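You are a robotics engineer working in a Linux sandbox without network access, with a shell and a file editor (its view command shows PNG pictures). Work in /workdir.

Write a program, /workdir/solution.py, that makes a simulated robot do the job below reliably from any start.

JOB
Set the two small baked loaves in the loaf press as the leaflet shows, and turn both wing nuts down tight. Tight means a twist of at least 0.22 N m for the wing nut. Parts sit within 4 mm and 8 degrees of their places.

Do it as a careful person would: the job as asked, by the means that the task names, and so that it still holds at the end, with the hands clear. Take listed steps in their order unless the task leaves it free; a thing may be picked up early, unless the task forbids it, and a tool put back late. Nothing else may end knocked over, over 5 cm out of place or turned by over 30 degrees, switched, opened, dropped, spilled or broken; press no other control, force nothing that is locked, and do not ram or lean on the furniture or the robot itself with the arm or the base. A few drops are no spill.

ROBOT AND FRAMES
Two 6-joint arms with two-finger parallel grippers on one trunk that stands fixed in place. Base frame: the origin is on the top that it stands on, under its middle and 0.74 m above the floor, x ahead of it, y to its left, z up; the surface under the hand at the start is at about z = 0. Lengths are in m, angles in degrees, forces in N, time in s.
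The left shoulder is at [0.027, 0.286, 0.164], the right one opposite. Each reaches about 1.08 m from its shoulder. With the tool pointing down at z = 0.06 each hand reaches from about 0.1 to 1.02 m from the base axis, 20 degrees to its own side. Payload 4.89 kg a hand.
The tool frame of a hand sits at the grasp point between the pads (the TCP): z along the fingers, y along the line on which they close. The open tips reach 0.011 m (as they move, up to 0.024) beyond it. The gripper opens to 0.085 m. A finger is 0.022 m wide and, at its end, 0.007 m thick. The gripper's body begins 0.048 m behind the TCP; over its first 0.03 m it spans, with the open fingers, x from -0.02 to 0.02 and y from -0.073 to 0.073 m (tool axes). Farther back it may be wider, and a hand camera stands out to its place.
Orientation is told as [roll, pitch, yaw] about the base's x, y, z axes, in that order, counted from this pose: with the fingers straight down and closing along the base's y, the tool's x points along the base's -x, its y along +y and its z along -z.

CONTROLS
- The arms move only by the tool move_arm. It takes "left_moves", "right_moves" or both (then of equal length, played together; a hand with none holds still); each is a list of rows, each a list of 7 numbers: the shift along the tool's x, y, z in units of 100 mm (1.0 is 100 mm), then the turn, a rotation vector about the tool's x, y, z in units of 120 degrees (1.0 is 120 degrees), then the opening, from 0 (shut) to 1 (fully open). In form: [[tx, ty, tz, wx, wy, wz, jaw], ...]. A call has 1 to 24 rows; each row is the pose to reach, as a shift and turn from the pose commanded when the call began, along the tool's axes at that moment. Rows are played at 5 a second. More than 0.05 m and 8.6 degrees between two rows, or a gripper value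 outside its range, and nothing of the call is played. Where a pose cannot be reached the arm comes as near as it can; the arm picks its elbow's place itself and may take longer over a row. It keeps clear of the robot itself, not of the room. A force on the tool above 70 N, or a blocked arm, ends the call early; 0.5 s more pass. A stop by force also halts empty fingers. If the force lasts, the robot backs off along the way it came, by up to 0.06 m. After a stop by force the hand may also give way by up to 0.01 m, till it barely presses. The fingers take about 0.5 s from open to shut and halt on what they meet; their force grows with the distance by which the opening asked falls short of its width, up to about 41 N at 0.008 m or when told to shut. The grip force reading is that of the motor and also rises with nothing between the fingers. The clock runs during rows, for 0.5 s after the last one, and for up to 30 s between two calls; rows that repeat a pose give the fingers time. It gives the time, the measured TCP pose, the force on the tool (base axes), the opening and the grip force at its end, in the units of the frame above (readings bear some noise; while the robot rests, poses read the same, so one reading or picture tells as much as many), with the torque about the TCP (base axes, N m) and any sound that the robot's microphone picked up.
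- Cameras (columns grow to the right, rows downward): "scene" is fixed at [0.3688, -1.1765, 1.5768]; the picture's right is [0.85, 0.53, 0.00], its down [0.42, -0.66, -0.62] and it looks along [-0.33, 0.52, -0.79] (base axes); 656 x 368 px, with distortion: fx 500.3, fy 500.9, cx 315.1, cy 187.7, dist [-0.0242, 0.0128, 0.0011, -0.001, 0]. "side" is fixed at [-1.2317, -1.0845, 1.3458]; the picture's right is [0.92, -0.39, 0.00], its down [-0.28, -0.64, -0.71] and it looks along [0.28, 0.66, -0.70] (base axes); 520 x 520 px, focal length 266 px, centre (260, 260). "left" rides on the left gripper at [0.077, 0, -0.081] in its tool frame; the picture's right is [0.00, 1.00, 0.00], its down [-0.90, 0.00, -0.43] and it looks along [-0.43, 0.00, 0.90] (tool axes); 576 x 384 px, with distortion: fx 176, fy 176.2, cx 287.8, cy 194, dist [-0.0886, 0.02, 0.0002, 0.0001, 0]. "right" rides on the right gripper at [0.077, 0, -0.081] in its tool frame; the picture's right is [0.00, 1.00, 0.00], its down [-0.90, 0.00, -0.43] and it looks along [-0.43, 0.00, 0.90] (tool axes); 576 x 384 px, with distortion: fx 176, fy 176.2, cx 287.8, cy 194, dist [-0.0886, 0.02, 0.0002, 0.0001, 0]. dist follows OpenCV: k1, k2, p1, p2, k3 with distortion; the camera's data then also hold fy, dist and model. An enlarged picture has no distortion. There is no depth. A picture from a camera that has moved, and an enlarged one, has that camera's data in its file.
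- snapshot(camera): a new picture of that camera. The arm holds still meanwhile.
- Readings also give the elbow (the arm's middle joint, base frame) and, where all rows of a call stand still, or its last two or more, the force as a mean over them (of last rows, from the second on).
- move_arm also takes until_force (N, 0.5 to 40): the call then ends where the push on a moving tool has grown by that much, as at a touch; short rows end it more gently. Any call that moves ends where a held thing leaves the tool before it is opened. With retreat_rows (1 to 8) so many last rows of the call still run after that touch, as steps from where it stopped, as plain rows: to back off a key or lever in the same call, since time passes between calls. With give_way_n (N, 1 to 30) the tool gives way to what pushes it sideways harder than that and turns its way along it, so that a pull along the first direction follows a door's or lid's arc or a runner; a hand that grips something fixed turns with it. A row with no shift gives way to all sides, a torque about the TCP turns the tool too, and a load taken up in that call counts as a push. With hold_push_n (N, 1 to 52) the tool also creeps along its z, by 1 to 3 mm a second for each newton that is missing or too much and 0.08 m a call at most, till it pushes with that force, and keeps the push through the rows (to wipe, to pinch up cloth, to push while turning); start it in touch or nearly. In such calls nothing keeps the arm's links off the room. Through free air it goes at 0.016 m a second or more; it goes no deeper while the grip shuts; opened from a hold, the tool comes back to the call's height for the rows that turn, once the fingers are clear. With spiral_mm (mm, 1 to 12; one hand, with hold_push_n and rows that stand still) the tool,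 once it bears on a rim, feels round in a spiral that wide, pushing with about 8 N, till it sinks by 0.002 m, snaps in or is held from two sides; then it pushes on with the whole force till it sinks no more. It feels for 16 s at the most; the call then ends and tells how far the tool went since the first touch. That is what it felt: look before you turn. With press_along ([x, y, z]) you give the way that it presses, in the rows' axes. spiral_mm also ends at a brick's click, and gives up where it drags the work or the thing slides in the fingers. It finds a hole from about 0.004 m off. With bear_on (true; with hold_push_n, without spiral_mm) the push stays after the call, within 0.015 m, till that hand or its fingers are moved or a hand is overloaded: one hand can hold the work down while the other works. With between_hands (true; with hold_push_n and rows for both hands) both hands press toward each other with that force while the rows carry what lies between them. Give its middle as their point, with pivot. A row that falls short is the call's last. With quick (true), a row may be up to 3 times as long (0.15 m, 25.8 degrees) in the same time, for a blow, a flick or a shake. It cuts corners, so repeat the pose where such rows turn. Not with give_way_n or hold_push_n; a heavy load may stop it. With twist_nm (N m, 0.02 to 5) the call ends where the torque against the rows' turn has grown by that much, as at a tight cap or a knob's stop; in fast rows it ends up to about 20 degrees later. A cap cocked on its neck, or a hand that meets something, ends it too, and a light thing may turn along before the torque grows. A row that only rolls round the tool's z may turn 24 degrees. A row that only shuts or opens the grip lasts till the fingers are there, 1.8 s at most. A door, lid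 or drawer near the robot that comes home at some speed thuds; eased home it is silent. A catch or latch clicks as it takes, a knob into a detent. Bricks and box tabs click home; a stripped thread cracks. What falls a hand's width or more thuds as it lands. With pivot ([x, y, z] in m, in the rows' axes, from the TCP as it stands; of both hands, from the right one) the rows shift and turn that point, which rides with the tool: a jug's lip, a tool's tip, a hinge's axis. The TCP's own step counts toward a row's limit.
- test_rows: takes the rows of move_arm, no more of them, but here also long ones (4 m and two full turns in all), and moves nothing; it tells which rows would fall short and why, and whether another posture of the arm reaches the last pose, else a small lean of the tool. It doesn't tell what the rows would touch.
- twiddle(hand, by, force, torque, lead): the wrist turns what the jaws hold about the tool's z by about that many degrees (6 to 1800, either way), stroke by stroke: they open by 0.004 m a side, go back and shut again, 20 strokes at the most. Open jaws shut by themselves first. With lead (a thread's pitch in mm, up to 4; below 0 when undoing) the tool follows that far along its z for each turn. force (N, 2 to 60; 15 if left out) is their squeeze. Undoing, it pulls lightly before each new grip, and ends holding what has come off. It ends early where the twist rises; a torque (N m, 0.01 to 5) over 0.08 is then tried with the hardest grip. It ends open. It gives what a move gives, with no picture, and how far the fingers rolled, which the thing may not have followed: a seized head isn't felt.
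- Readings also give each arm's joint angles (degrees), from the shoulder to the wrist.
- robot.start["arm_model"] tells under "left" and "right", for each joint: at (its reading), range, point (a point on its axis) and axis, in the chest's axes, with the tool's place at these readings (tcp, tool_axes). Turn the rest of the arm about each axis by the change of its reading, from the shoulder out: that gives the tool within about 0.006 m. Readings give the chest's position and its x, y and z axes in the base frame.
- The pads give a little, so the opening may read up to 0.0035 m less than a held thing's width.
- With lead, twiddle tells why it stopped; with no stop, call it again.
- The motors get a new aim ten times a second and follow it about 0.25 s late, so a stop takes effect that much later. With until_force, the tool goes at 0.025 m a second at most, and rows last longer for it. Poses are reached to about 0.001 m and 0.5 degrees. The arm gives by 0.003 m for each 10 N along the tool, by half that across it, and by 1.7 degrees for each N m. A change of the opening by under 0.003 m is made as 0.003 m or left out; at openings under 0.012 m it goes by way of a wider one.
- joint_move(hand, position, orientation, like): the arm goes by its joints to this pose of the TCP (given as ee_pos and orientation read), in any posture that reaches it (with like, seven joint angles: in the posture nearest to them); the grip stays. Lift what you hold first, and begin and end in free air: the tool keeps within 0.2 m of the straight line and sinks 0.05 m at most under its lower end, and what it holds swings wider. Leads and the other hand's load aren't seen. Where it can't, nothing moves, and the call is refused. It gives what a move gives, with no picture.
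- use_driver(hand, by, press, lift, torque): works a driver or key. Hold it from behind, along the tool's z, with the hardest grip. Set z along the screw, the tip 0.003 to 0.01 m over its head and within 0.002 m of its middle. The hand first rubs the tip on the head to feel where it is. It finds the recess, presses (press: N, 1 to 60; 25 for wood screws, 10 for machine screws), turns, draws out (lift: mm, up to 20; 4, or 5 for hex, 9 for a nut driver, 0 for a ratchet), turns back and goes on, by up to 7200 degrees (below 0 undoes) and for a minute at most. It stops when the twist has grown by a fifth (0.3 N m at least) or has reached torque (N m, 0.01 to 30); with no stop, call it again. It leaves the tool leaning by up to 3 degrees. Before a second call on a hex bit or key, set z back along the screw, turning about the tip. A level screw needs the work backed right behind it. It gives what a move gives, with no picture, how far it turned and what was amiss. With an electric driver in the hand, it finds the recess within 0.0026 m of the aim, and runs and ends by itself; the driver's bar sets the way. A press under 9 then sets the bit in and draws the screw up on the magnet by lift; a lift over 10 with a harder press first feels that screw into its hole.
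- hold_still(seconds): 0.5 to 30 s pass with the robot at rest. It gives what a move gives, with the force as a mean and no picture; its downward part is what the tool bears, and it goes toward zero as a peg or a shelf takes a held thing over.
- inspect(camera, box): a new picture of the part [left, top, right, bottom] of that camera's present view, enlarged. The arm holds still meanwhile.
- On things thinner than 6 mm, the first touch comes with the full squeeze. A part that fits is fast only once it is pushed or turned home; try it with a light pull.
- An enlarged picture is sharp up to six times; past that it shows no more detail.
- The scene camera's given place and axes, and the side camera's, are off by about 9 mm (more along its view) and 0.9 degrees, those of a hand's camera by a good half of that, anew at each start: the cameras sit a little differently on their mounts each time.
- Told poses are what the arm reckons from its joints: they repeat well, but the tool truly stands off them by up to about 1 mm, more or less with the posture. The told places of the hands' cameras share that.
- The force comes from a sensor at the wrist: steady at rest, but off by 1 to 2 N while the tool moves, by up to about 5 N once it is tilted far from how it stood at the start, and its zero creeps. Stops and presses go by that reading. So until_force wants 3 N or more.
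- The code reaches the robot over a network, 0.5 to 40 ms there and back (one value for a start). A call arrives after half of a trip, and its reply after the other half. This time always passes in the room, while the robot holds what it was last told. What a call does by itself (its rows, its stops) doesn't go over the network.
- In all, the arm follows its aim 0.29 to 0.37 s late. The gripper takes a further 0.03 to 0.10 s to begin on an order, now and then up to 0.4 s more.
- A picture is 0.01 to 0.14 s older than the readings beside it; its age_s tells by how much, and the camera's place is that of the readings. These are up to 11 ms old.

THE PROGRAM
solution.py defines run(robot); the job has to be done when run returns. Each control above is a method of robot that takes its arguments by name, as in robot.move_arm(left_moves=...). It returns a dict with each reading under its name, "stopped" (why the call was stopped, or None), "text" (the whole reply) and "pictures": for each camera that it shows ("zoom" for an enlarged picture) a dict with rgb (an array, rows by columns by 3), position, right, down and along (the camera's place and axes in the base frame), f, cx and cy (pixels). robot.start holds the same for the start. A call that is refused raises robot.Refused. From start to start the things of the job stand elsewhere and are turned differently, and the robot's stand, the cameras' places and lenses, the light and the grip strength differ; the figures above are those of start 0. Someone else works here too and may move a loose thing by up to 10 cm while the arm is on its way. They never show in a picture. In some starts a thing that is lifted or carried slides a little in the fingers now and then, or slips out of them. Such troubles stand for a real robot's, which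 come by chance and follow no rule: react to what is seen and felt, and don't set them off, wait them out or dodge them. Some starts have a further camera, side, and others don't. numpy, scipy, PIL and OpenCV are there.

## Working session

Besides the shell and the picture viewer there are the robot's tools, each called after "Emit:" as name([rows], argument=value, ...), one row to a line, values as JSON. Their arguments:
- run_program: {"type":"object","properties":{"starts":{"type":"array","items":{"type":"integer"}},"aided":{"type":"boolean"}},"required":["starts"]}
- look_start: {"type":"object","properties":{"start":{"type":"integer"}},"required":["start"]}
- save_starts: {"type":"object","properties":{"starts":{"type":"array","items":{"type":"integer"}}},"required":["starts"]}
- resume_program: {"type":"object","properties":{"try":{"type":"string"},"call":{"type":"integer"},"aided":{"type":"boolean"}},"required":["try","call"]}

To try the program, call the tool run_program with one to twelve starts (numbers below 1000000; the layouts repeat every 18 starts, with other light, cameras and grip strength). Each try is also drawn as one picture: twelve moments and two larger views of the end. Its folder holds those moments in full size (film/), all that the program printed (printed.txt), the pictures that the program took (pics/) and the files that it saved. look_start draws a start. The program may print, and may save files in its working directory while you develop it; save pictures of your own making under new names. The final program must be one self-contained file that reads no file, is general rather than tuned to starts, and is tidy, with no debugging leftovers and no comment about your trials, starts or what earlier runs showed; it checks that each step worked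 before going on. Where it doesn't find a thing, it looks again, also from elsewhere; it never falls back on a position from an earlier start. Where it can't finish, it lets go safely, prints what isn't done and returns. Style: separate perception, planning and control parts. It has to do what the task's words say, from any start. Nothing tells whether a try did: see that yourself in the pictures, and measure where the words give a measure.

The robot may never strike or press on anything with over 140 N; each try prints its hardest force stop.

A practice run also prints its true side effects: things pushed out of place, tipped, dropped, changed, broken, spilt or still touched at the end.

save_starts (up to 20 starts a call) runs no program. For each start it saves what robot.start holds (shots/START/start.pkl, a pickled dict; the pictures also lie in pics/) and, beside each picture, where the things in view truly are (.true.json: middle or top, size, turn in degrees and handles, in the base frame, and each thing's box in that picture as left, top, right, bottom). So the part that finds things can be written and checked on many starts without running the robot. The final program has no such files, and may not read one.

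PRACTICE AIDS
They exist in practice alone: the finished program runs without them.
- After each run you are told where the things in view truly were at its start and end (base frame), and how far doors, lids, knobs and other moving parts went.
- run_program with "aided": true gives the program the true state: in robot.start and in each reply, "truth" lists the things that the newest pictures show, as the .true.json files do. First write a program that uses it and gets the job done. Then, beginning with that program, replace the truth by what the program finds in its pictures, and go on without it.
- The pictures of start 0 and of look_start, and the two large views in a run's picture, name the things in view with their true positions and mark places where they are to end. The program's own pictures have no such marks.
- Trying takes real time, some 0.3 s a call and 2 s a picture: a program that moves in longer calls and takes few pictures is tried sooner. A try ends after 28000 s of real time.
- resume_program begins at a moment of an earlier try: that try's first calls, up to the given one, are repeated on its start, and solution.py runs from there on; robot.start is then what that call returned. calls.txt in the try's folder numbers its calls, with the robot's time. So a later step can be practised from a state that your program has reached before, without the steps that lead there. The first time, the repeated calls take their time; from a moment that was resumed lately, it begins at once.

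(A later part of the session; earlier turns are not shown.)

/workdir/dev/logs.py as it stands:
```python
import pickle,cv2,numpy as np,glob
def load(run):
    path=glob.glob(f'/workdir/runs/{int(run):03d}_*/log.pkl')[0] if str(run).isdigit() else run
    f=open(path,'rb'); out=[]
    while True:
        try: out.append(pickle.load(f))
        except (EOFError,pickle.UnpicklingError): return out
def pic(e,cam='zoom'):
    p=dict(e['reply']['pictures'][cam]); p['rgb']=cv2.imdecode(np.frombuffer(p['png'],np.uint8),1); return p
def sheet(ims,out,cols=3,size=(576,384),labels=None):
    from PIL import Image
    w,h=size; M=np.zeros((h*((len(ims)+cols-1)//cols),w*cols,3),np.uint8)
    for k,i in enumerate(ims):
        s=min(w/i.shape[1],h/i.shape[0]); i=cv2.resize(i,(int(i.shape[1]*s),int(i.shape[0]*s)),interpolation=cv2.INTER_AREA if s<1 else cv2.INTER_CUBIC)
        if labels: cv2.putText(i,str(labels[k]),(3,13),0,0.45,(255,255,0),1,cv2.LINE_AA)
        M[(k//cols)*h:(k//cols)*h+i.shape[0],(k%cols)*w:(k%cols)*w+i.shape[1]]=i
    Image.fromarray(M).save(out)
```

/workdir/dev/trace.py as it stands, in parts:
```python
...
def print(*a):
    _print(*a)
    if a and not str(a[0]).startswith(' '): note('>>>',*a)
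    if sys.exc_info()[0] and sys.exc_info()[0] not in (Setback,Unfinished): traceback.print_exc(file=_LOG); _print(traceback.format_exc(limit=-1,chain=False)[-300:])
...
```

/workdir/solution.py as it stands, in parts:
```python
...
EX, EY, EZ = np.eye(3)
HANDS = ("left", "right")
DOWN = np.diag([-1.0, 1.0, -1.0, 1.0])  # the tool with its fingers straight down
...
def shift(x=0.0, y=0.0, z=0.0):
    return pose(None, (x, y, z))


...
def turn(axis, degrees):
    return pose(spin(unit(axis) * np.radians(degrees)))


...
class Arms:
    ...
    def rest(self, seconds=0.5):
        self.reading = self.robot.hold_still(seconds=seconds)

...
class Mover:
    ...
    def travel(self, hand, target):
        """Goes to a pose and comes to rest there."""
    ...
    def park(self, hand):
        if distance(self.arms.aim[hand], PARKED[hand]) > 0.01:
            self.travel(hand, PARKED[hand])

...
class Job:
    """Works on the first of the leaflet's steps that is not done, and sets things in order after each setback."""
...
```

```bash
cd /workdir && cat runs/040_start203/pics/065_zoom.json; cat src/b_edges.py; ls runs/040_start203/pics | grep png | tr '\n' ' '
```

```text
# ======================================================================================
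# Perception: pictures, and fitting a known shape to their edges
# ======================================================================================

PLAIN_GREEN = (-0.19, -0.29)
HUE_SPREAD = 0.05
MATERIALS = {  # the range of each material's hue, counted from the hue of the green board
    "green": ((-0.01, -0.02), (0.02, 0.02)),
    "blue": ((-0.03, 0.39), (0.08, 0.32)),
    "grey": ((0.13, 0.33), (0.28, 0.11)),
    "crust": ((0.43, 0.13), (0.64, -0.06)),
    "wood": ((0.34, 0.04), (0.54, -0.38)),
}


class Shape:
    """A rigid thing as a union of convex solids, with sample points along its edges."""

    def __init__(self, spacing):
        self.spacing = spacing
        self.solids, self.pieces = [], []  # the face planes and the corners of each solid
        self.samples = np.zeros((0, 15))  # point, tangent, two face normals, crease, rounding, solid

    def add_edge(self, a, b, normal_1, normal_2, crease=True, rounding=0.0, solid=-1):
        count = max(1, round(np.linalg.norm(b - a) / self.spacing))
        rest = np.r_[unit(b - a), normal_1, normal_2, crease, rounding, solid]
        points = a + (b - a) * ((np.arange(count) + 0.5) / count)[:, None]
        self.samples = np.vstack([self.samples, np.c_[points, np.tile(rest, (count, 1))]])

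    def add_solid(self, corners, rounding=0.0, creases=True, edges=True):
        """Adds the hull of the corners, grown by the rounding radius."""
        corners = np.asarray(corners, float)
        hull = ConvexHull(corners)
        normals = hull.equations[:, :3]
        for i, neighbours in enumerate(hull.neighbors if edges else ()):
            for j in neighbours[neighbours > i]:
                bend = angle(normals[i], normals[j])
                if bend > 0.5:
                    a, b = corners[np.intersect1d(hull.simplices[i], hull.simplices[j])]
                    self.add_edge(a, b, normals[i], normals[j], creases and bend > 35, rounding, len(self.solids))
        self.solids.append(np.unique(np.round(hull.equations - [0, 0, 0, 0.7 * rounding], 6), axis=0))
        self.pieces.append(corners + 0.8 * rounding * np.sign(corners - corners.mean(0)))
        return self

    @property
    def corners(self):
        return np.vstack(self.pieces)

    def face_points(self, parts=8):
        """Points spread over the faces of the solids."""
        weights = np.array([(i, j, parts - i - j) for i in range(parts + 1) for j in range(parts + 1 - i)]) / parts
        return np.vstack([weights @ piece[face] for piece in self.pieces for face in ConvexHull(piece).simplices])

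    def add_loop(self, points, normal):
        """Adds a closed line drawn on a face, such as the mouth of a hole."""
        for a, b in zip(points, np.roll(points, -1, 0)):
            self.add_edge(a, b, normal, normal)
        return self

    def outline(self, eye, self_hiding=True):
        """Points and tangents of the edges seen from the eye, all in the shape's frame."""
        s = self.samples
        sight = eye - s[:, :3]
        front_1, front_2 = (s[:, 6:9] * sight).sum(1) > 0, (s[:, 9:12] * sight).sum(1) > 0
        seen = (front_1 != front_2) | (front_1 & front_2 & (s[:, 12] > 0))
        s, sight, rim = s[seen], sight[seen], (front_1 != front_2)[seen]
        outward = unit(s[:, 6:9] + s[:, 9:12])
        across = unit(np.cross(s[:, 3:6], sight))
        across *= np.sign((across * outward).sum(1))[:, None]
        points = s[:, :3] + s[:, 13:14] * np.where(rim[:, None], across, outward)
        if self_hiding and len(self.solids) > 1:
            free = ~self.hides(eye, points, own=s[:, 14])
            points, s = points[free], s[free]
        return points, s[:, 3:6]

    def hides(self, eye, points, margin=-0.2 * MM, own=None):
        """Which of the points the solids hide from the eye."""
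        hidden = np.zeros(len(points), bool)
        for index, planes in enumerate(self.solids):
            outside = planes[:, :3] @ eye + planes[:, 3] - margin
            rate = (points - eye) @ planes[:, :3].T
            with np.errstate(divide="ignore", invalid="ignore"):
                crossing = -outside / rate
            enter = np.where(rate < 0, crossing, 0).max(1)
            leave = np.where(rate >= 0, crossing, 1).min(1)
            hit = np.maximum(enter, 0) < np.minimum(leave, 1)
            hidden |= hit if own is None else hit & (own != index)
        return hidden


class View:
    """An undistorted picture from a hand camera, and what is known to block its sight."""

    def __init__(self, rgb, f, centre, tool, mount, filled=None):
        self.rgb, self.f, self.centre = rgb, f, np.array(centre)
        self.tool, self.camera = tool, tool @ mount
        self.size = np.array(rgb.shape[1::-1])
        self.filled = np.pad(np.ones(self.size[::-1] - 6, bool), 3) if filled is None else filled
        self.screens = []   # (shape, pose) of what stands in front of all else: the hand, the leaflet
        self.blockers = []  # (shape, pose) of other things that may hide a part
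        self.green = np.array(PLAIN_GREEN)  # the board's hue as this camera shows it
        self._blurred, self._materials, self._open = {}, None, None

    @property
    def eye(self):
        return self.camera[:3, 3]

    def project(self, points):
        """Pixel places and depths of points of the base frame."""
        local = (np.asarray(points) - self.eye) @ self.camera[:3, :3]
        depth = np.maximum(local[..., 2], 1e-3)
        return self.centre + self.f * local[..., :2] / depth[..., None], depth

    def covers(self, pixels):
        columns, rows = np.moveaxis(np.clip(np.rint(pixels), 0, self.size - 1).astype(int), -1, 0)
        return self.filled[rows, columns]

    def sees(self, points):
        seen = self.covers(self.project(points)[0])
        for shape, T in self.screens + self.blockers:
            back = inverse(T)
            seen[seen] = ~shape.hides(transform(back, self.eye), transform(back, points[seen]), 0.5 * MM)
        return seen

    def blurred(self, blur):
        blur = 0.8 * 1.5 ** max(0, round(np.log(max(blur, 0.1) / 0.8) / np.log(1.5)))
        if blur not in self._blurred:
            self._blurred[blur] = cv2.GaussianBlur(self.rgb.astype(np.float32), (0, 0), blur) + 15
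        return self._blurred[blur]

    def hues(self):
        """Logarithms of red and blue over green, which shadows leave almost alone."""
        levels = np.log(cv2.GaussianBlur(self.rgb.astype(np.float32), (0, 0), 1.0) + 6)
        return levels[..., ::2] - levels[..., 1:2]

    def material(self, name):
        """How likely each pixel shows the material."""
        if self._materials is None:
            hues, fits = self.hues() - self.green.astype(np.float32), {}
            for key, ends in MATERIALS.items():
                first, last = np.array(ends, np.float32)
                along = np.clip((hues - first) @ (last - first) / ((last - first) ** 2).sum(), 0, 1)
                misses = hues - first - along[..., None] * (last - first)
                fits[key] = np.exp(-(misses ** 2).sum(2) / (2 * HUE_SPREAD ** 2))
            total = sum(fits.values()) - np.minimum(fits["blue"], fits["grey"]) + 1e-4  # glare makes these look alike
            self._materials = {key: fit / total for key, fit in fits.items()}
            self._materials["yellow wood"] = self._materials["wood"] * np.clip((0.05 - hues[..., 1]) / 0.2, 0, 2)
        return self._materials[name]

    def silhouette(self, shape, T, corner=(0, 0), size=None):
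        """The pixels that a shape covers, in the whole picture or in a window of it."""
        mask = np.zeros(tuple(self.size if size is None else size)[::-1], np.uint8)
        for piece in shape.pieces:
            pixels, depth = self.project(transform(T, piece))
            outline = cv2.convexHull(np.rint(8 * np.clip(pixels - corner, -1e4, 1e4)).astype(np.int32))
            if depth.max() > 0.01:
                cv2.fillConvexPoly(mask, outline, 1, shift=3)
        return mask

    def open_pixels(self):
        """The pixels that no screen covers."""
        if self._open is None:
            self._open = self.filled & (sum(self.silhouette(shape, T) for shape, T in self.screens) == 0)
        return self._open

    def add_screen(self, shape, T):
        self.screens, self._open = self.screens + [(shape, T)], None

    def remount(self, mount):
        self.camera, self._open = self.tool @ mount, None

    def image_normals(self, points, tangents):
        pixels, depth = self.project(points)
        along = unit(self.project(points + tangents * 1e-4)[0] - pixels)
        return pixels, depth, np.stack([-along[..., 1], along[..., 0]], -1)


def stitched(views):
    """One view made of several enlargements that were taken from the same place."""
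    f = np.mean([view.f for view in views])
    low = np.min([-view.centre * f / view.f for view in views], 0)
    high = np.max([(view.size - view.centre) * f / view.f for view in views], 0)
    size = tuple((high - low).astype(int).tolist())
    total, weight = np.zeros(size[::-1] + (3,), np.float32), np.zeros(size[::-1], np.float32)
    for view in views:
        warp = np.c_[np.eye(2) * f / view.f, -low - view.centre * f / view.f]
        inner = np.pad(np.ones(view.size[::-1] - 4, np.float32), 2)
        share = cv2.warpAffine(cv2.distanceTransform(inner.astype(np.uint8), cv2.DIST_C, 3), warp, size)
        warped = cv2.warpAffine(view.rgb, warp, size, flags=cv2.INTER_CUBIC, borderMode=cv2.BORDER_REPLICATE)
        total += share[..., None] * warped
        weight += share
    rgb = (total / np.maximum(weight, 1e-6)[..., None]).astype(np.uint8)
    tool = views[0].tool
    return View(rgb, f, -low, tool, inverse(tool) @ views[0].camera, ndimage.binary_erosion(weight > 0, iterations=3))


def sample(image, pixels):
    pixels = pixels.astype(np.float32)
    return cv2.remap(image, pixels[..., 0], pixels[..., 1], cv2.INTER_LINEAR, borderMode=cv2.BORDER_REPLICATE)


class EdgeMatch:
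    """For each visible edge point of a shape, the strongest picture edges across it."""
    KEPT = 4
    HALF_STRENGTH = 0.06

    def __init__(self, view, shape, T, reach):
        local, tangents = shape.outline(transform(inverse(T), view.eye))
        points = transform(T, local)
        seen = view.sees(points)
        self.view, self.local, self.possible = view, local[seen], len(local)
        self.count = len(self.local)
        if self.count == 0:
            return
        self.pixels, depth, self.normals = view.image_normals(points[seen], tangents[seen] @ T[:3, :3].T)
        self.scale = depth / view.f
        span = max(reach / np.median(self.scale), 4.0)
        step = max(0.75, span / 16)
        offsets = np.arange(-round(span / step) - 2, round(span / step) + 3) * step
        image = view.blurred(step)
        line = self.pixels[:, None] + offsets[:, None] * self.normals[:, None]
        along = (self.normals[:, ::-1] * [1, -1])[:, None] * max(1.5, 1.5 * step)
        profile = sum(sample(image, line + k * along) for k in (-1, 0, 1)) / 3
        slope = (profile[:, 2:] - profile[:, :-2]) / profile.mean(1, keepdims=True)
        grey = slope.mean(2, keepdims=True)
        strength = np.sqrt(grey[..., 0] ** 2 + 3 * ((slope - grey) ** 2).sum(2))
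        before, peak, after = strength[:, :-2], strength[:, 1:-1], strength[:, 2:]
        height = peak - 0.7 * np.percentile(strength, 35, axis=1)[:, None]
        height = np.where((peak > before) & (peak >= after), np.maximum(height, 0), 0)
        place = offsets[2:-2] + step * 0.5 * (before - after) / np.minimum(before - 2 * peak + after, -1e-9)
        best = np.argsort(-height, 1)[:, :self.KEPT]
        height = np.take_along_axis(height, best, 1)
        self.places = np.where(height > 0, np.take_along_axis(place, best, 1), 0)
        self.weights = height ** 2 / (height ** 2 + self.HALF_STRENGTH ** 2) * np.sqrt(height / (height[:, :1] + 1e-9))

    def pull(self, T, width):
        """Per point: the gap to the likeliest edge in metres, its weight, and the way to close it."""
        points = transform(T, self.local)
        pixels, _ = self.view.project(points)
        gaps = (self.places - ((pixels - self.pixels) * self.normals).sum(1)[:, None]) * self.scale[:, None]
        width = np.maximum(width, 0.8 * self.scale)[:, None]
        likely = self.weights * np.exp(-0.5 * (gaps / width) ** 2)
        total = likely.sum(1) + 1e-12
        lean = ((pixels - self.view.centre) * self.normals).sum(1) / self.view.f
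        way = np.c_[self.normals, -lean] @ self.view.camera[:3, :3].T
        return points, (likely * gaps).sum(1) / total, total / (total + 0.15), way, likely.max(1)


@dataclass
class Fit:
    pose: np.ndarray
    score: float  # share of the visible edge points that lie on a picture edge
    seen: float   # share of the edge points that are in sight


EDGE_NOISE = 0.5 * MM
FIXED = 0.02  # the spread, in millimetres or degrees, of what a fit is to leave as it is


def belief(shift_spread, turn_spread, axes=None):
    """Weights that hold a fit near its guess; the spreads count along the given axes."""
    axes = np.eye(3) if axes is None else axes[:3, :3]
    weights = np.zeros((6, 6))
    weights[:3, :3] = axes @ np.diag(np.ones(3) / np.square(shift_spread)) @ axes.T
    weights[3:, 3:] = axes @ np.diag(np.ones(3) / np.radians(turn_spread) ** 2) @ axes.T
    return weights


def fit_shape(shape, guess, views, reach=4 * MM, hold=None, finest=0.35 * MM):
    """Refines a pose, coarse to fine, until the shape's edges lie on the pictures' edges."""
    hold = belief(0.02, 20) if hold is None else hold
    T, width = guess, reach / 2
    while True:
        matches = [EdgeMatch(view, shape, T, 2.5 * width + 0.5 * MM) for view in views]
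        possible = sum(m.possible for m in matches)
        matches = [m for m in matches if m.count]
        if sum(m.count for m in matches) < 8:
            return Fit(T, 0.0, 0.0)
        for _ in range(4):
            normal, right = hold.copy(), hold @ difference(guess, T)
            for match in matches:
                points, gaps, weights, way, _ = match.pull(T, width)
                rows = np.c_[way, np.cross(points - T[:3, 3], way)]
                weighted = rows.T * weights / max(EDGE_NOISE, 0.5 * width) ** 2
                normal += weighted @ rows
                right += weighted @ gaps
            T = nudged(T, np.linalg.solve(normal, right))
        if width <= finest:
            support = np.concatenate([m.pull(T, 1.5 * finest)[4] for m in matches])
            return Fit(T, float(support.mean()), len(support) / possible)
        width = max(finest, width * 0.55)


def calibrated_mount(told, mount, views, shape, guess, hold):
    """Adjusts a camera's mount and a landmark's pose until all views agree. Also tells how well the worst one does."""
    T = guess
    for width in MM * np.array([8, 6, 5, 3, 2, 1.2, 0.8, 0.5, 0.4, 0.4]):
        normal, support = block_diag(belief(8 * MM, 0.8), hold), []
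        right = normal @ np.r_[difference(told, mount), difference(guess, T)]
        for view in views:
            view.remount(mount)
            match = EdgeMatch(view, shape, T, 2.5 * width + 0.5 * MM)
            if match.count:
                points, gaps, weights, way, found = match.pull(T, width)
                tool_axes = view.tool[:3, :3]
                rows = np.c_[-way @ tool_axes, -np.cross(points - view.eye, way) @ tool_axes,
                             way, np.cross(points - T[:3, 3], way)]
                weighted = rows.T * weights / max(EDGE_NOISE, 0.5 * width) ** 2
                normal += weighted @ rows
                right += weighted @ gaps
                support.append(found.mean())
        step = np.linalg.solve(normal, right)
        mount, T = nudged(mount, step[:6]), nudged(T, step[6:])
    return mount, min(support, default=0.0)
000_left.png 000_right.png 000_scene.png 000_side.png 005_zoom.png 006_zoom.png 007_zoom.png 008_zoom.png 012_zoom.png 013_zoom.png 014_zoom.png 015_zoom.png 024_zoom.png 025_zoom.png 026_zoom.png 027_zoom.png 031_zoom.png 032_zoom.png 033_zoom.png 034_zoom.png 045_zoom.png 051_zoom.png 056_zoom.png 062_zoom.png 074_zoom.png 080_zoom.png 086_zoom.png 091_zoom.png 098_zoom.png 099_zoom.png 100_zoom.png 101_zoom.png 110_zoom.png 111_zoom.png 112_zoom.png 113_zoom.png 122_zoom.png 123_zoom.png 124_zoom.png 125_zoom.png 134_zoom.png 135_zoom.png 136_zoom.png 137_zoom.png 146_zoom.png 147_zoom.png 148_zoom.png 149_zoom.png 158_zoom.png 159_zoom.png 160_zoom.png 161_zoom.png 170_zoom.png 171_zoom.png 172_zoom.png 173_zoom.png 181_zoom.png 182_zoom.png 183_zoom.png 184_zoom.png cat: runs/040_start203/pics/065_zoom.json: No such file or directory
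```

```bash
cd /workdir && cat runs/040_start203/pics/074_zoom.json; echo; cat runs/040_start203/pics/000_right.json; echo; grep -n "def hand_shape" -A22 src/c_shapes.py; grep -n "def bar_shape" -A12 src/c_shapes.py; python3 - <<'E'
import sys; sys.path.insert(0,'/workdir/dev')
from logs import *
ns=[45,51,56,62,74,80,86,91]
sheet([cv2.imread(f'/workdir/runs/040_start203/pics/{n:03d}_zoom.png')[...,::-1].copy() for n in ns],'/tmp/s.png',cols=3,size=(480,320),labels=ns)
E
```

```text
{"position": [0.3452, 0.05, 0.2953], "right": [1.0, -0.0022, 0.005], "down": [-0.0035, -0.9638, 0.2666], "along": [0.0043, -0.2666, -0.9638], "f": 281.0, "cx": 292.8, "cy": 343.5, "age_s": 0.044}
{"position": [0.4543, -0.1782, 0.3623], "right": [-0.0011, 1.0, 0.0013], "down": [0.9029, 0.0004, 0.4299], "along": [0.4299, 0.0017, -0.9029], "f": 176.0, "cx": 287.8, "cy": 194.0, "fy": 176.2, "dist": [-0.0886, 0.02, 0.0002, 0.0001, 0], "model": "radial", "age_s": 0.042}
97:def hand_shape(gap):
98-    """The fingers and the palm at an opening, as far as they can block the hand camera's sight."""
99-    y, z = gap / 2 / MM, finger_reach(gap) / MM
100-    shape = Shape(1).add_solid(block(40, 60, -110, -48), edges=False)
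101-    for side in (-1, 1):
102-        pieces = [block(23, 8, z - 38, z + 0.5, y=y + 3.8), block(16, 14, z - 42, z - 6, y=y + 7),
103-                  np.vstack([block(40, 16, z - 50, z - 37, y=y + 9), block(30, 14, z - 58, z - 44, y=y + 27),
104-                             block(40, 66, -92, -80, y=36)])]
105-        for corners in pieces:
106-            shape.add_solid(corners * [1, side, 1], edges=False)
107-    return shape
57:def bar_shape():
58-    shape = Shape(5 * MM).add_solid(block(284, 32, 0, 14))
59-    for x in (-STUD_X, STUD_X):
60-        shape.add_loop(ring(10, 14, x, 16), EZ).add_loop(ring(10, 0, x, 16), -EZ)
61-    return shape
62-
63-
64-def mould_shape():
65-    outer = np.vstack([rounded_oblong(92, 58, 6, z) for z in (0, 54)])
66-    return Shape(4 * MM).add_solid(outer).add_loop(rounded_oblong(86.7, 53.3, 3.5, 54), EZ)
67-
68-
69-def mould_walls():
```

View /tmp/s.png

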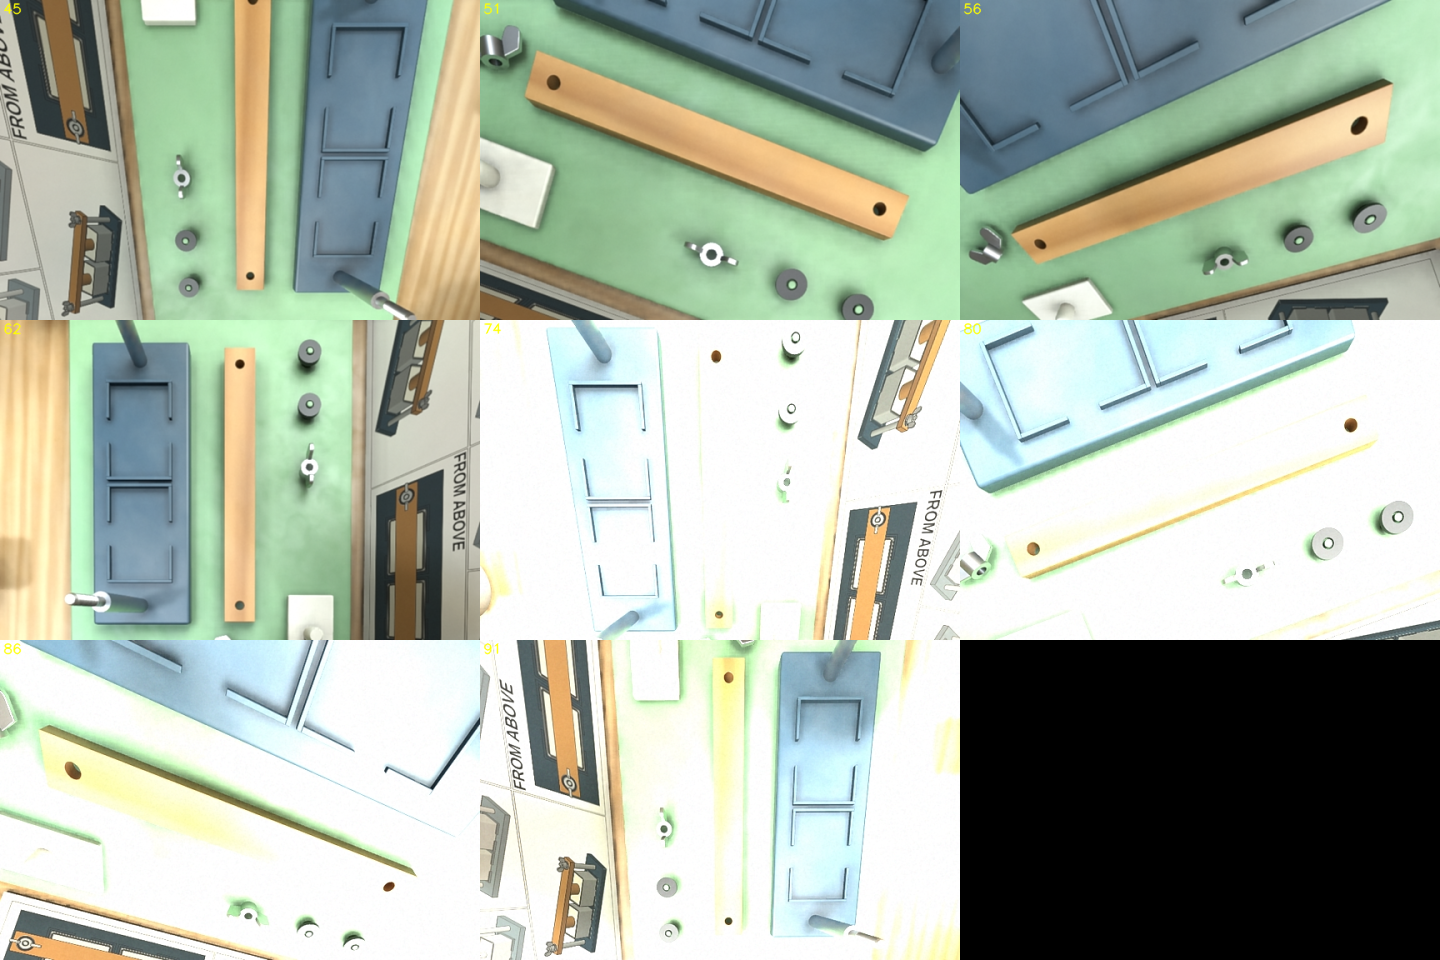

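```bash
cd /workdir && python3 - <<'E'
import sys; sys.path.insert(0,'/workdir/dev')
from logs import *
ns=['000_left','000_right','000_scene','000_side','024_zoom','025_zoom','026_zoom','027_zoom','031_zoom','032_zoom','033_zoom','034_zoom']
sheet([cv2.imread(f'/workdir/runs/040_start203/pics/{n}.png')[...,::-1].copy() for n in ns],'/tmp/s.png',cols=3,size=(480,320),labels=ns)
E
```

```text
(no output)
```

View /tmp/s.png

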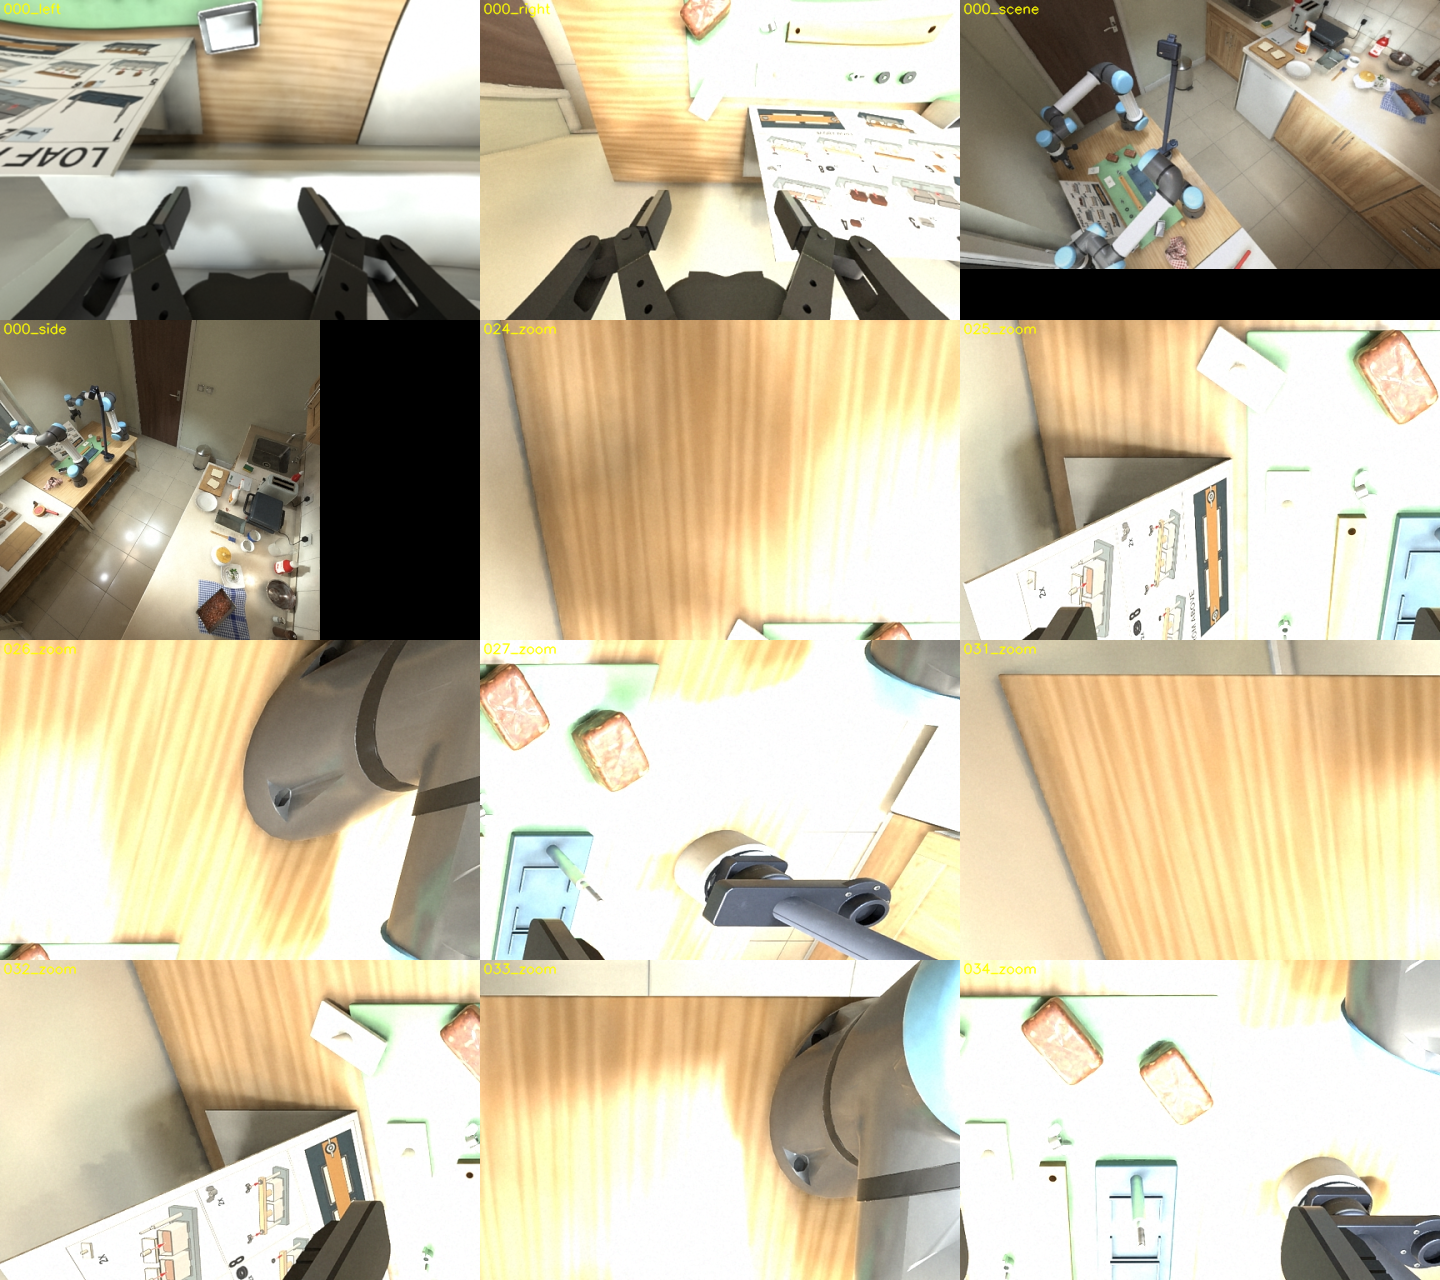

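```bash
cd /workdir && grep -al "views do not agree" runs/*/printed.txt; python3 - <<'E'
import glob,cv2,numpy as np,re
seen={}
for d in sorted(glob.glob('/workdir/runs/*_start*'))+sorted(glob.glob('/workdir/shots/*')):
    n=int(re.findall(r'(\d+)$',d)[0])
    if n in seen: continue
    r=[]
    for c in ('left','right'):
        im=cv2.imread(f'{d}/pics/000_{c}.png')
        if im is None: break
        im=im[:200]
        r.append(((im.min(2)>245).mean(),(im.max(2)>250).mean(),np.median(im)))
    if len(r)==2: seen[n]=r
print(len(seen))
L=sorted(((v[k],n,'LR'[k]) for n,v in seen.items() for k in (0,1)),key=lambda e:-e[0][1])
for e in L[:25]: print(e[1],e[1]%18,e[2],np.round(e[0],2))
print('dark'); 
for e in sorted(L,key=lambda e:e[0][2])[:6]: print(e[1],e[1]%18,e[2],np.round(e[0],2))
E
```

```text
runs/032_start116/printed.txt
runs/033_start128/printed.txt
runs/034_start142/printed.txt
runs/040_start203/printed.txt
143
203 5 R [  0.36   0.65 250.  ]
40 4 L [1.00e-01 2.50e-01 1.86e+02]
66 12 L [1.00e-01 1.80e-01 1.55e+02]
8 8 L [3.00e-02 1.70e-01 1.61e+02]
161 17 R [2.00e-02 1.60e-01 1.58e+02]
203 5 L [1.00e-01 1.60e-01 1.78e+02]
18 0 L [5.00e-02 1.40e-01 1.56e+02]
152 8 L [1.00e-02 1.40e-01 1.25e+02]
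173 11 R [0.00e+00 1.40e-01 1.48e+02]
97 7 R [1.00e-02 1.40e-01 1.59e+02]
17 17 L [8.00e-02 1.30e-01 1.43e+02]
156 12 L [7.00e-02 1.30e-01 1.58e+02]
160 16 L [1.0e-02 1.2e-01 1.4e+02]
60 6 L [1.1e-01 1.2e-01 1.3e+02]
161 17 L [0.00e+00 1.10e-01 1.49e+02]
33 15 L [6.0e-02 1.1e-01 1.6e+02]
145 1 L [4.00e-02 1.10e-01 1.55e+02]
24 6 L [4.00e-02 1.10e-01 1.29e+02]
65 11 L [6.00e-02 1.10e-01 1.53e+02]
205 7 L [7.00e-02 1.10e-01 1.77e+02]
99 9 R [0.00e+00 1.10e-01 1.43e+02]
18 0 R [0.00e+00 1.00e-01 1.37e+02]
15 15 L [8.00e-02 1.00e-01 1.47e+02]
153 9 L [5.00e-02 1.00e-01 1.37e+02]
42 6 L [8.00e-02 1.00e-01 1.29e+02]
dark
42 6 R [ 0.  0. 93.]
10 10 R [ 0.  0. 94.]
71 17 R [ 0.  0. 94.]
157 13 R [ 0.  0. 94.]
209 11 R [ 0.  0. 94.]
149 5 R [ 0.  0. 95.]
```

```bash
cd /workdir && cat > dev/expo.py <<'E'
def run(robot):
    job=Job(robot); A=job.arms
    def shot(tag):
        for c in HANDS:
            a=robot.snapshot(camera=c)['pictures'][c]['rgb']; b=robot.inspect(camera=c,box=[0,0,576,384])['pictures']['zoom']['rgb']
            z=robot.inspect(camera=c,box=[240,40,336,104])['pictures']['zoom']['rgb']
            print(tag,c,np.median(a[:200]),np.median(b[:200]),'part',np.median(a[40:104,240:336]),np.median(z))
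    shot('start')
    for h in HANDS: job.mover.park(h)
    shot('parked'); shot('again'); A.rest(10); shot('later')
    job.mover.travel('right',shift(0.3,-0.1,0.35)@turn(EZ,90)@DOWN); shot('low'); shot('low again')
E
cat src/[a-z]_*.py dev/expo.py > solution.py
```

```text
(no output)
```

Emit:
run_program(starts=[203], aided=false)

```text
start 203: the program ran to its end; ended at 26 s after 46 calls; force stops 0; side effects: none; picture: runs/041_start203/film.png
truly, at the start (base frame, m): press base middle [0.237, 0.091, 0.08], turned -90.0 degrees; press bar middle [0.338, 0.092, 0.019], turned -90.0 degrees; press mould middle [0.478, 0.376, 0.035], turned -82.0 degrees; small baked loaf middle [0.316, -0.206, 0.032], turned 128.0 degrees; pressing plate middle [0.415, -0.063, 0.027], turned -90.0 degrees; wooden spacer middle [0.176, 0.465, 0.015], turned 7.0 degrees; black washer middle [0.411, 0.232, 0.022], turned -90.0 degrees; press mould middle [0.307, 0.409, 0.039], turned 47.0 degrees; small baked loaf middle [0.197, -0.159, 0.032], turned 127.0 degrees; pressing plate middle [0.47, -0.21, 0.025], turned 147.0 degrees; black washer middle [0.411, 0.177, 0.022], turned -90.0 degrees; wing nut middle [0.411, 0.112, 0.023], turned -90.0 degrees; wing nut middle [0.329, -0.084, 0.021], turned -65.0 degrees; loaf press leaflet middle [0.575, 0.095, 0.133], turned -90.0 degrees; green board middle [0.307, 0.091, 0.013], turned -90.0 degrees
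truly, at the end (base frame, m): press base middle [0.237, 0.091, 0.08], turned -90.0 degrees; press bar middle [0.338, 0.092, 0.019], turned -90.0 degrees; press mould middle [0.478, 0.376, 0.035], turned -82.0 degrees; small baked loaf middle [0.316, -0.206, 0.032], turned 128.0 degrees; pressing plate middle [0.415, -0.063, 0.027], turned -90.0 degrees; wooden spacer middle [0.176, 0.465, 0.015], turned 7.0 degrees; black washer middle [0.411, 0.232, 0.022], turned -90.0 degrees; press mould middle [0.307, 0.409, 0.039], turned 47.0 degrees; small baked loaf middle [0.197, -0.159, 0.032], turned 127.0 degrees; pressing plate middle [0.47, -0.21, 0.025], turned 147.0 degrees; wooden spacer middle [0.134, 0.308, 0.015], turned 10.0 degrees; black washer middle [0.411, 0.177, 0.022], turned -90.0 degrees; wing nut middle [0.411, 0.112, 0.023], turned -90.0 degrees; wing nut middle [0.329, -0.084, 0.021], turned -65.0 degrees; green board middle [0.307, 0.091, 0.013], turned -90.0 degrees; loaf press leaflet middle [0.575, 0.095, 0.133], turned -90.0 degrees
start left 166.0 163.0 part 167.0 157.0
start right 251.0 232.0 part 255.0 254.0
parked left 176.0 178.0 part 191.0 196.0
parked right 254.0 246.0 part 253.0 226.0
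again left 181.0 163.0 part 202.0 194.0
again right 254.0 240.0 part 253.0 234.0
later left 187.0 165.0 part 203.0 187.0
later right 252.0 245.0 part 248.0 232.0
low left 165.0 160.0 part 184.0 197.0
low right 254.0 253.0 part 254.0 252.0
low again left 170.0 170.0 part 190.0 198.0
low again right 253.0 249.0 part 254.0 254.0
```

Emit:
save_starts(starts=[5000,5001,5002,5003,5004,5005,5006,5007,5008,5009,5010,5011,5012,5013,5014,5015,5016,5017,5018,5019])

```text
shots/5000: start.pkl, pics/000_scene.true.json, pics/000_right.true.json, pics/000_left.true.json, pics/000_side.true.json
shots/5001: start.pkl, pics/000_scene.true.json, pics/000_right.true.json, pics/000_left.true.json, pics/000_side.true.json
shots/5002: start.pkl, pics/000_scene.true.json, pics/000_right.true.json, pics/000_left.true.json, pics/000_side.true.json
shots/5003: start.pkl, pics/000_scene.true.json, pics/000_right.true.json, pics/000_left.true.json, pics/000_side.true.json
shots/5004: start.pkl, pics/000_scene.true.json, pics/000_right.true.json, pics/000_left.true.json, pics/000_side.true.json
shots/5005: start.pkl, pics/000_scene.true.json, pics/000_right.true.json, pics/000_left.true.json, pics/000_side.true.json
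shots/5006: start.pkl, pics/000_scene.true.json, pics/000_right.true.json, pics/000_left.true.json, pics/000_side.true.json
shots/5007: start.pkl, pics/000_scene.true.json, pics/000_right.true.json, pics/000_left.true.json, pics/000_side.true.json
shots/5008: start.pkl, pics/000_scene.true.json, pics/000_right.true.json, pics/000_left.true.json, pics/000_side.true.json
shots/5009: start.pkl, pics/000_scene.true.json, pics/000_right.true.json, pics/000_left.true.json, pics/000_side.true.json
shots/5010: start.pkl, pics/000_scene.true.json, pics/000_right.true.json, pics/000_left.true.json, pics/000_side.true.json
shots/5011: start.pkl, pics/000_scene.true.json, pics/000_right.true.json, pics/000_left.true.json, pics/000_side.true.json
shots/5012: start.pkl, pics/000_scene.true.json, pics/000_right.true.json, pics/000_left.true.json, pics/000_side.true.json
shots/5013: start.pkl, pics/000_scene.true.json, pics/000_right.true.json, pics/000_left.true.json, pics/000_side.true.json
shots/5014: start.pkl, pics/000_scene.true.json, pics/000_right.true.json, pics/000_left.true.json, pics/000_side.true.json
shots/5015: start.pkl, pics/000_scene.true.json, pics/000_right.true.json, pics/000_left.true.json, pics/000_side.true.json
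shots/5016: start.pkl, pics/000_scene.true.json, pics/000_right.true.json, pics/000_left.true.json, pics/000_side.true.json
shots/5017: start.pkl, pics/000_scene.true.json, pics/000_right.true.json, pics/000_left.true.json, pics/000_side.true.json
shots/5018: start.pkl, pics/000_scene.true.json, pics/000_right.true.json, pics/000_left.true.json, pics/000_side.true.json
shots/5019: start.pkl, pics/000_scene.true.json, pics/000_right.true.json, pics/000_left.true.json, pics/000_side.true.json
```

```bash
cd /workdir && cp /tmp/solution040.py solution.py
```

```text
(no output)
```

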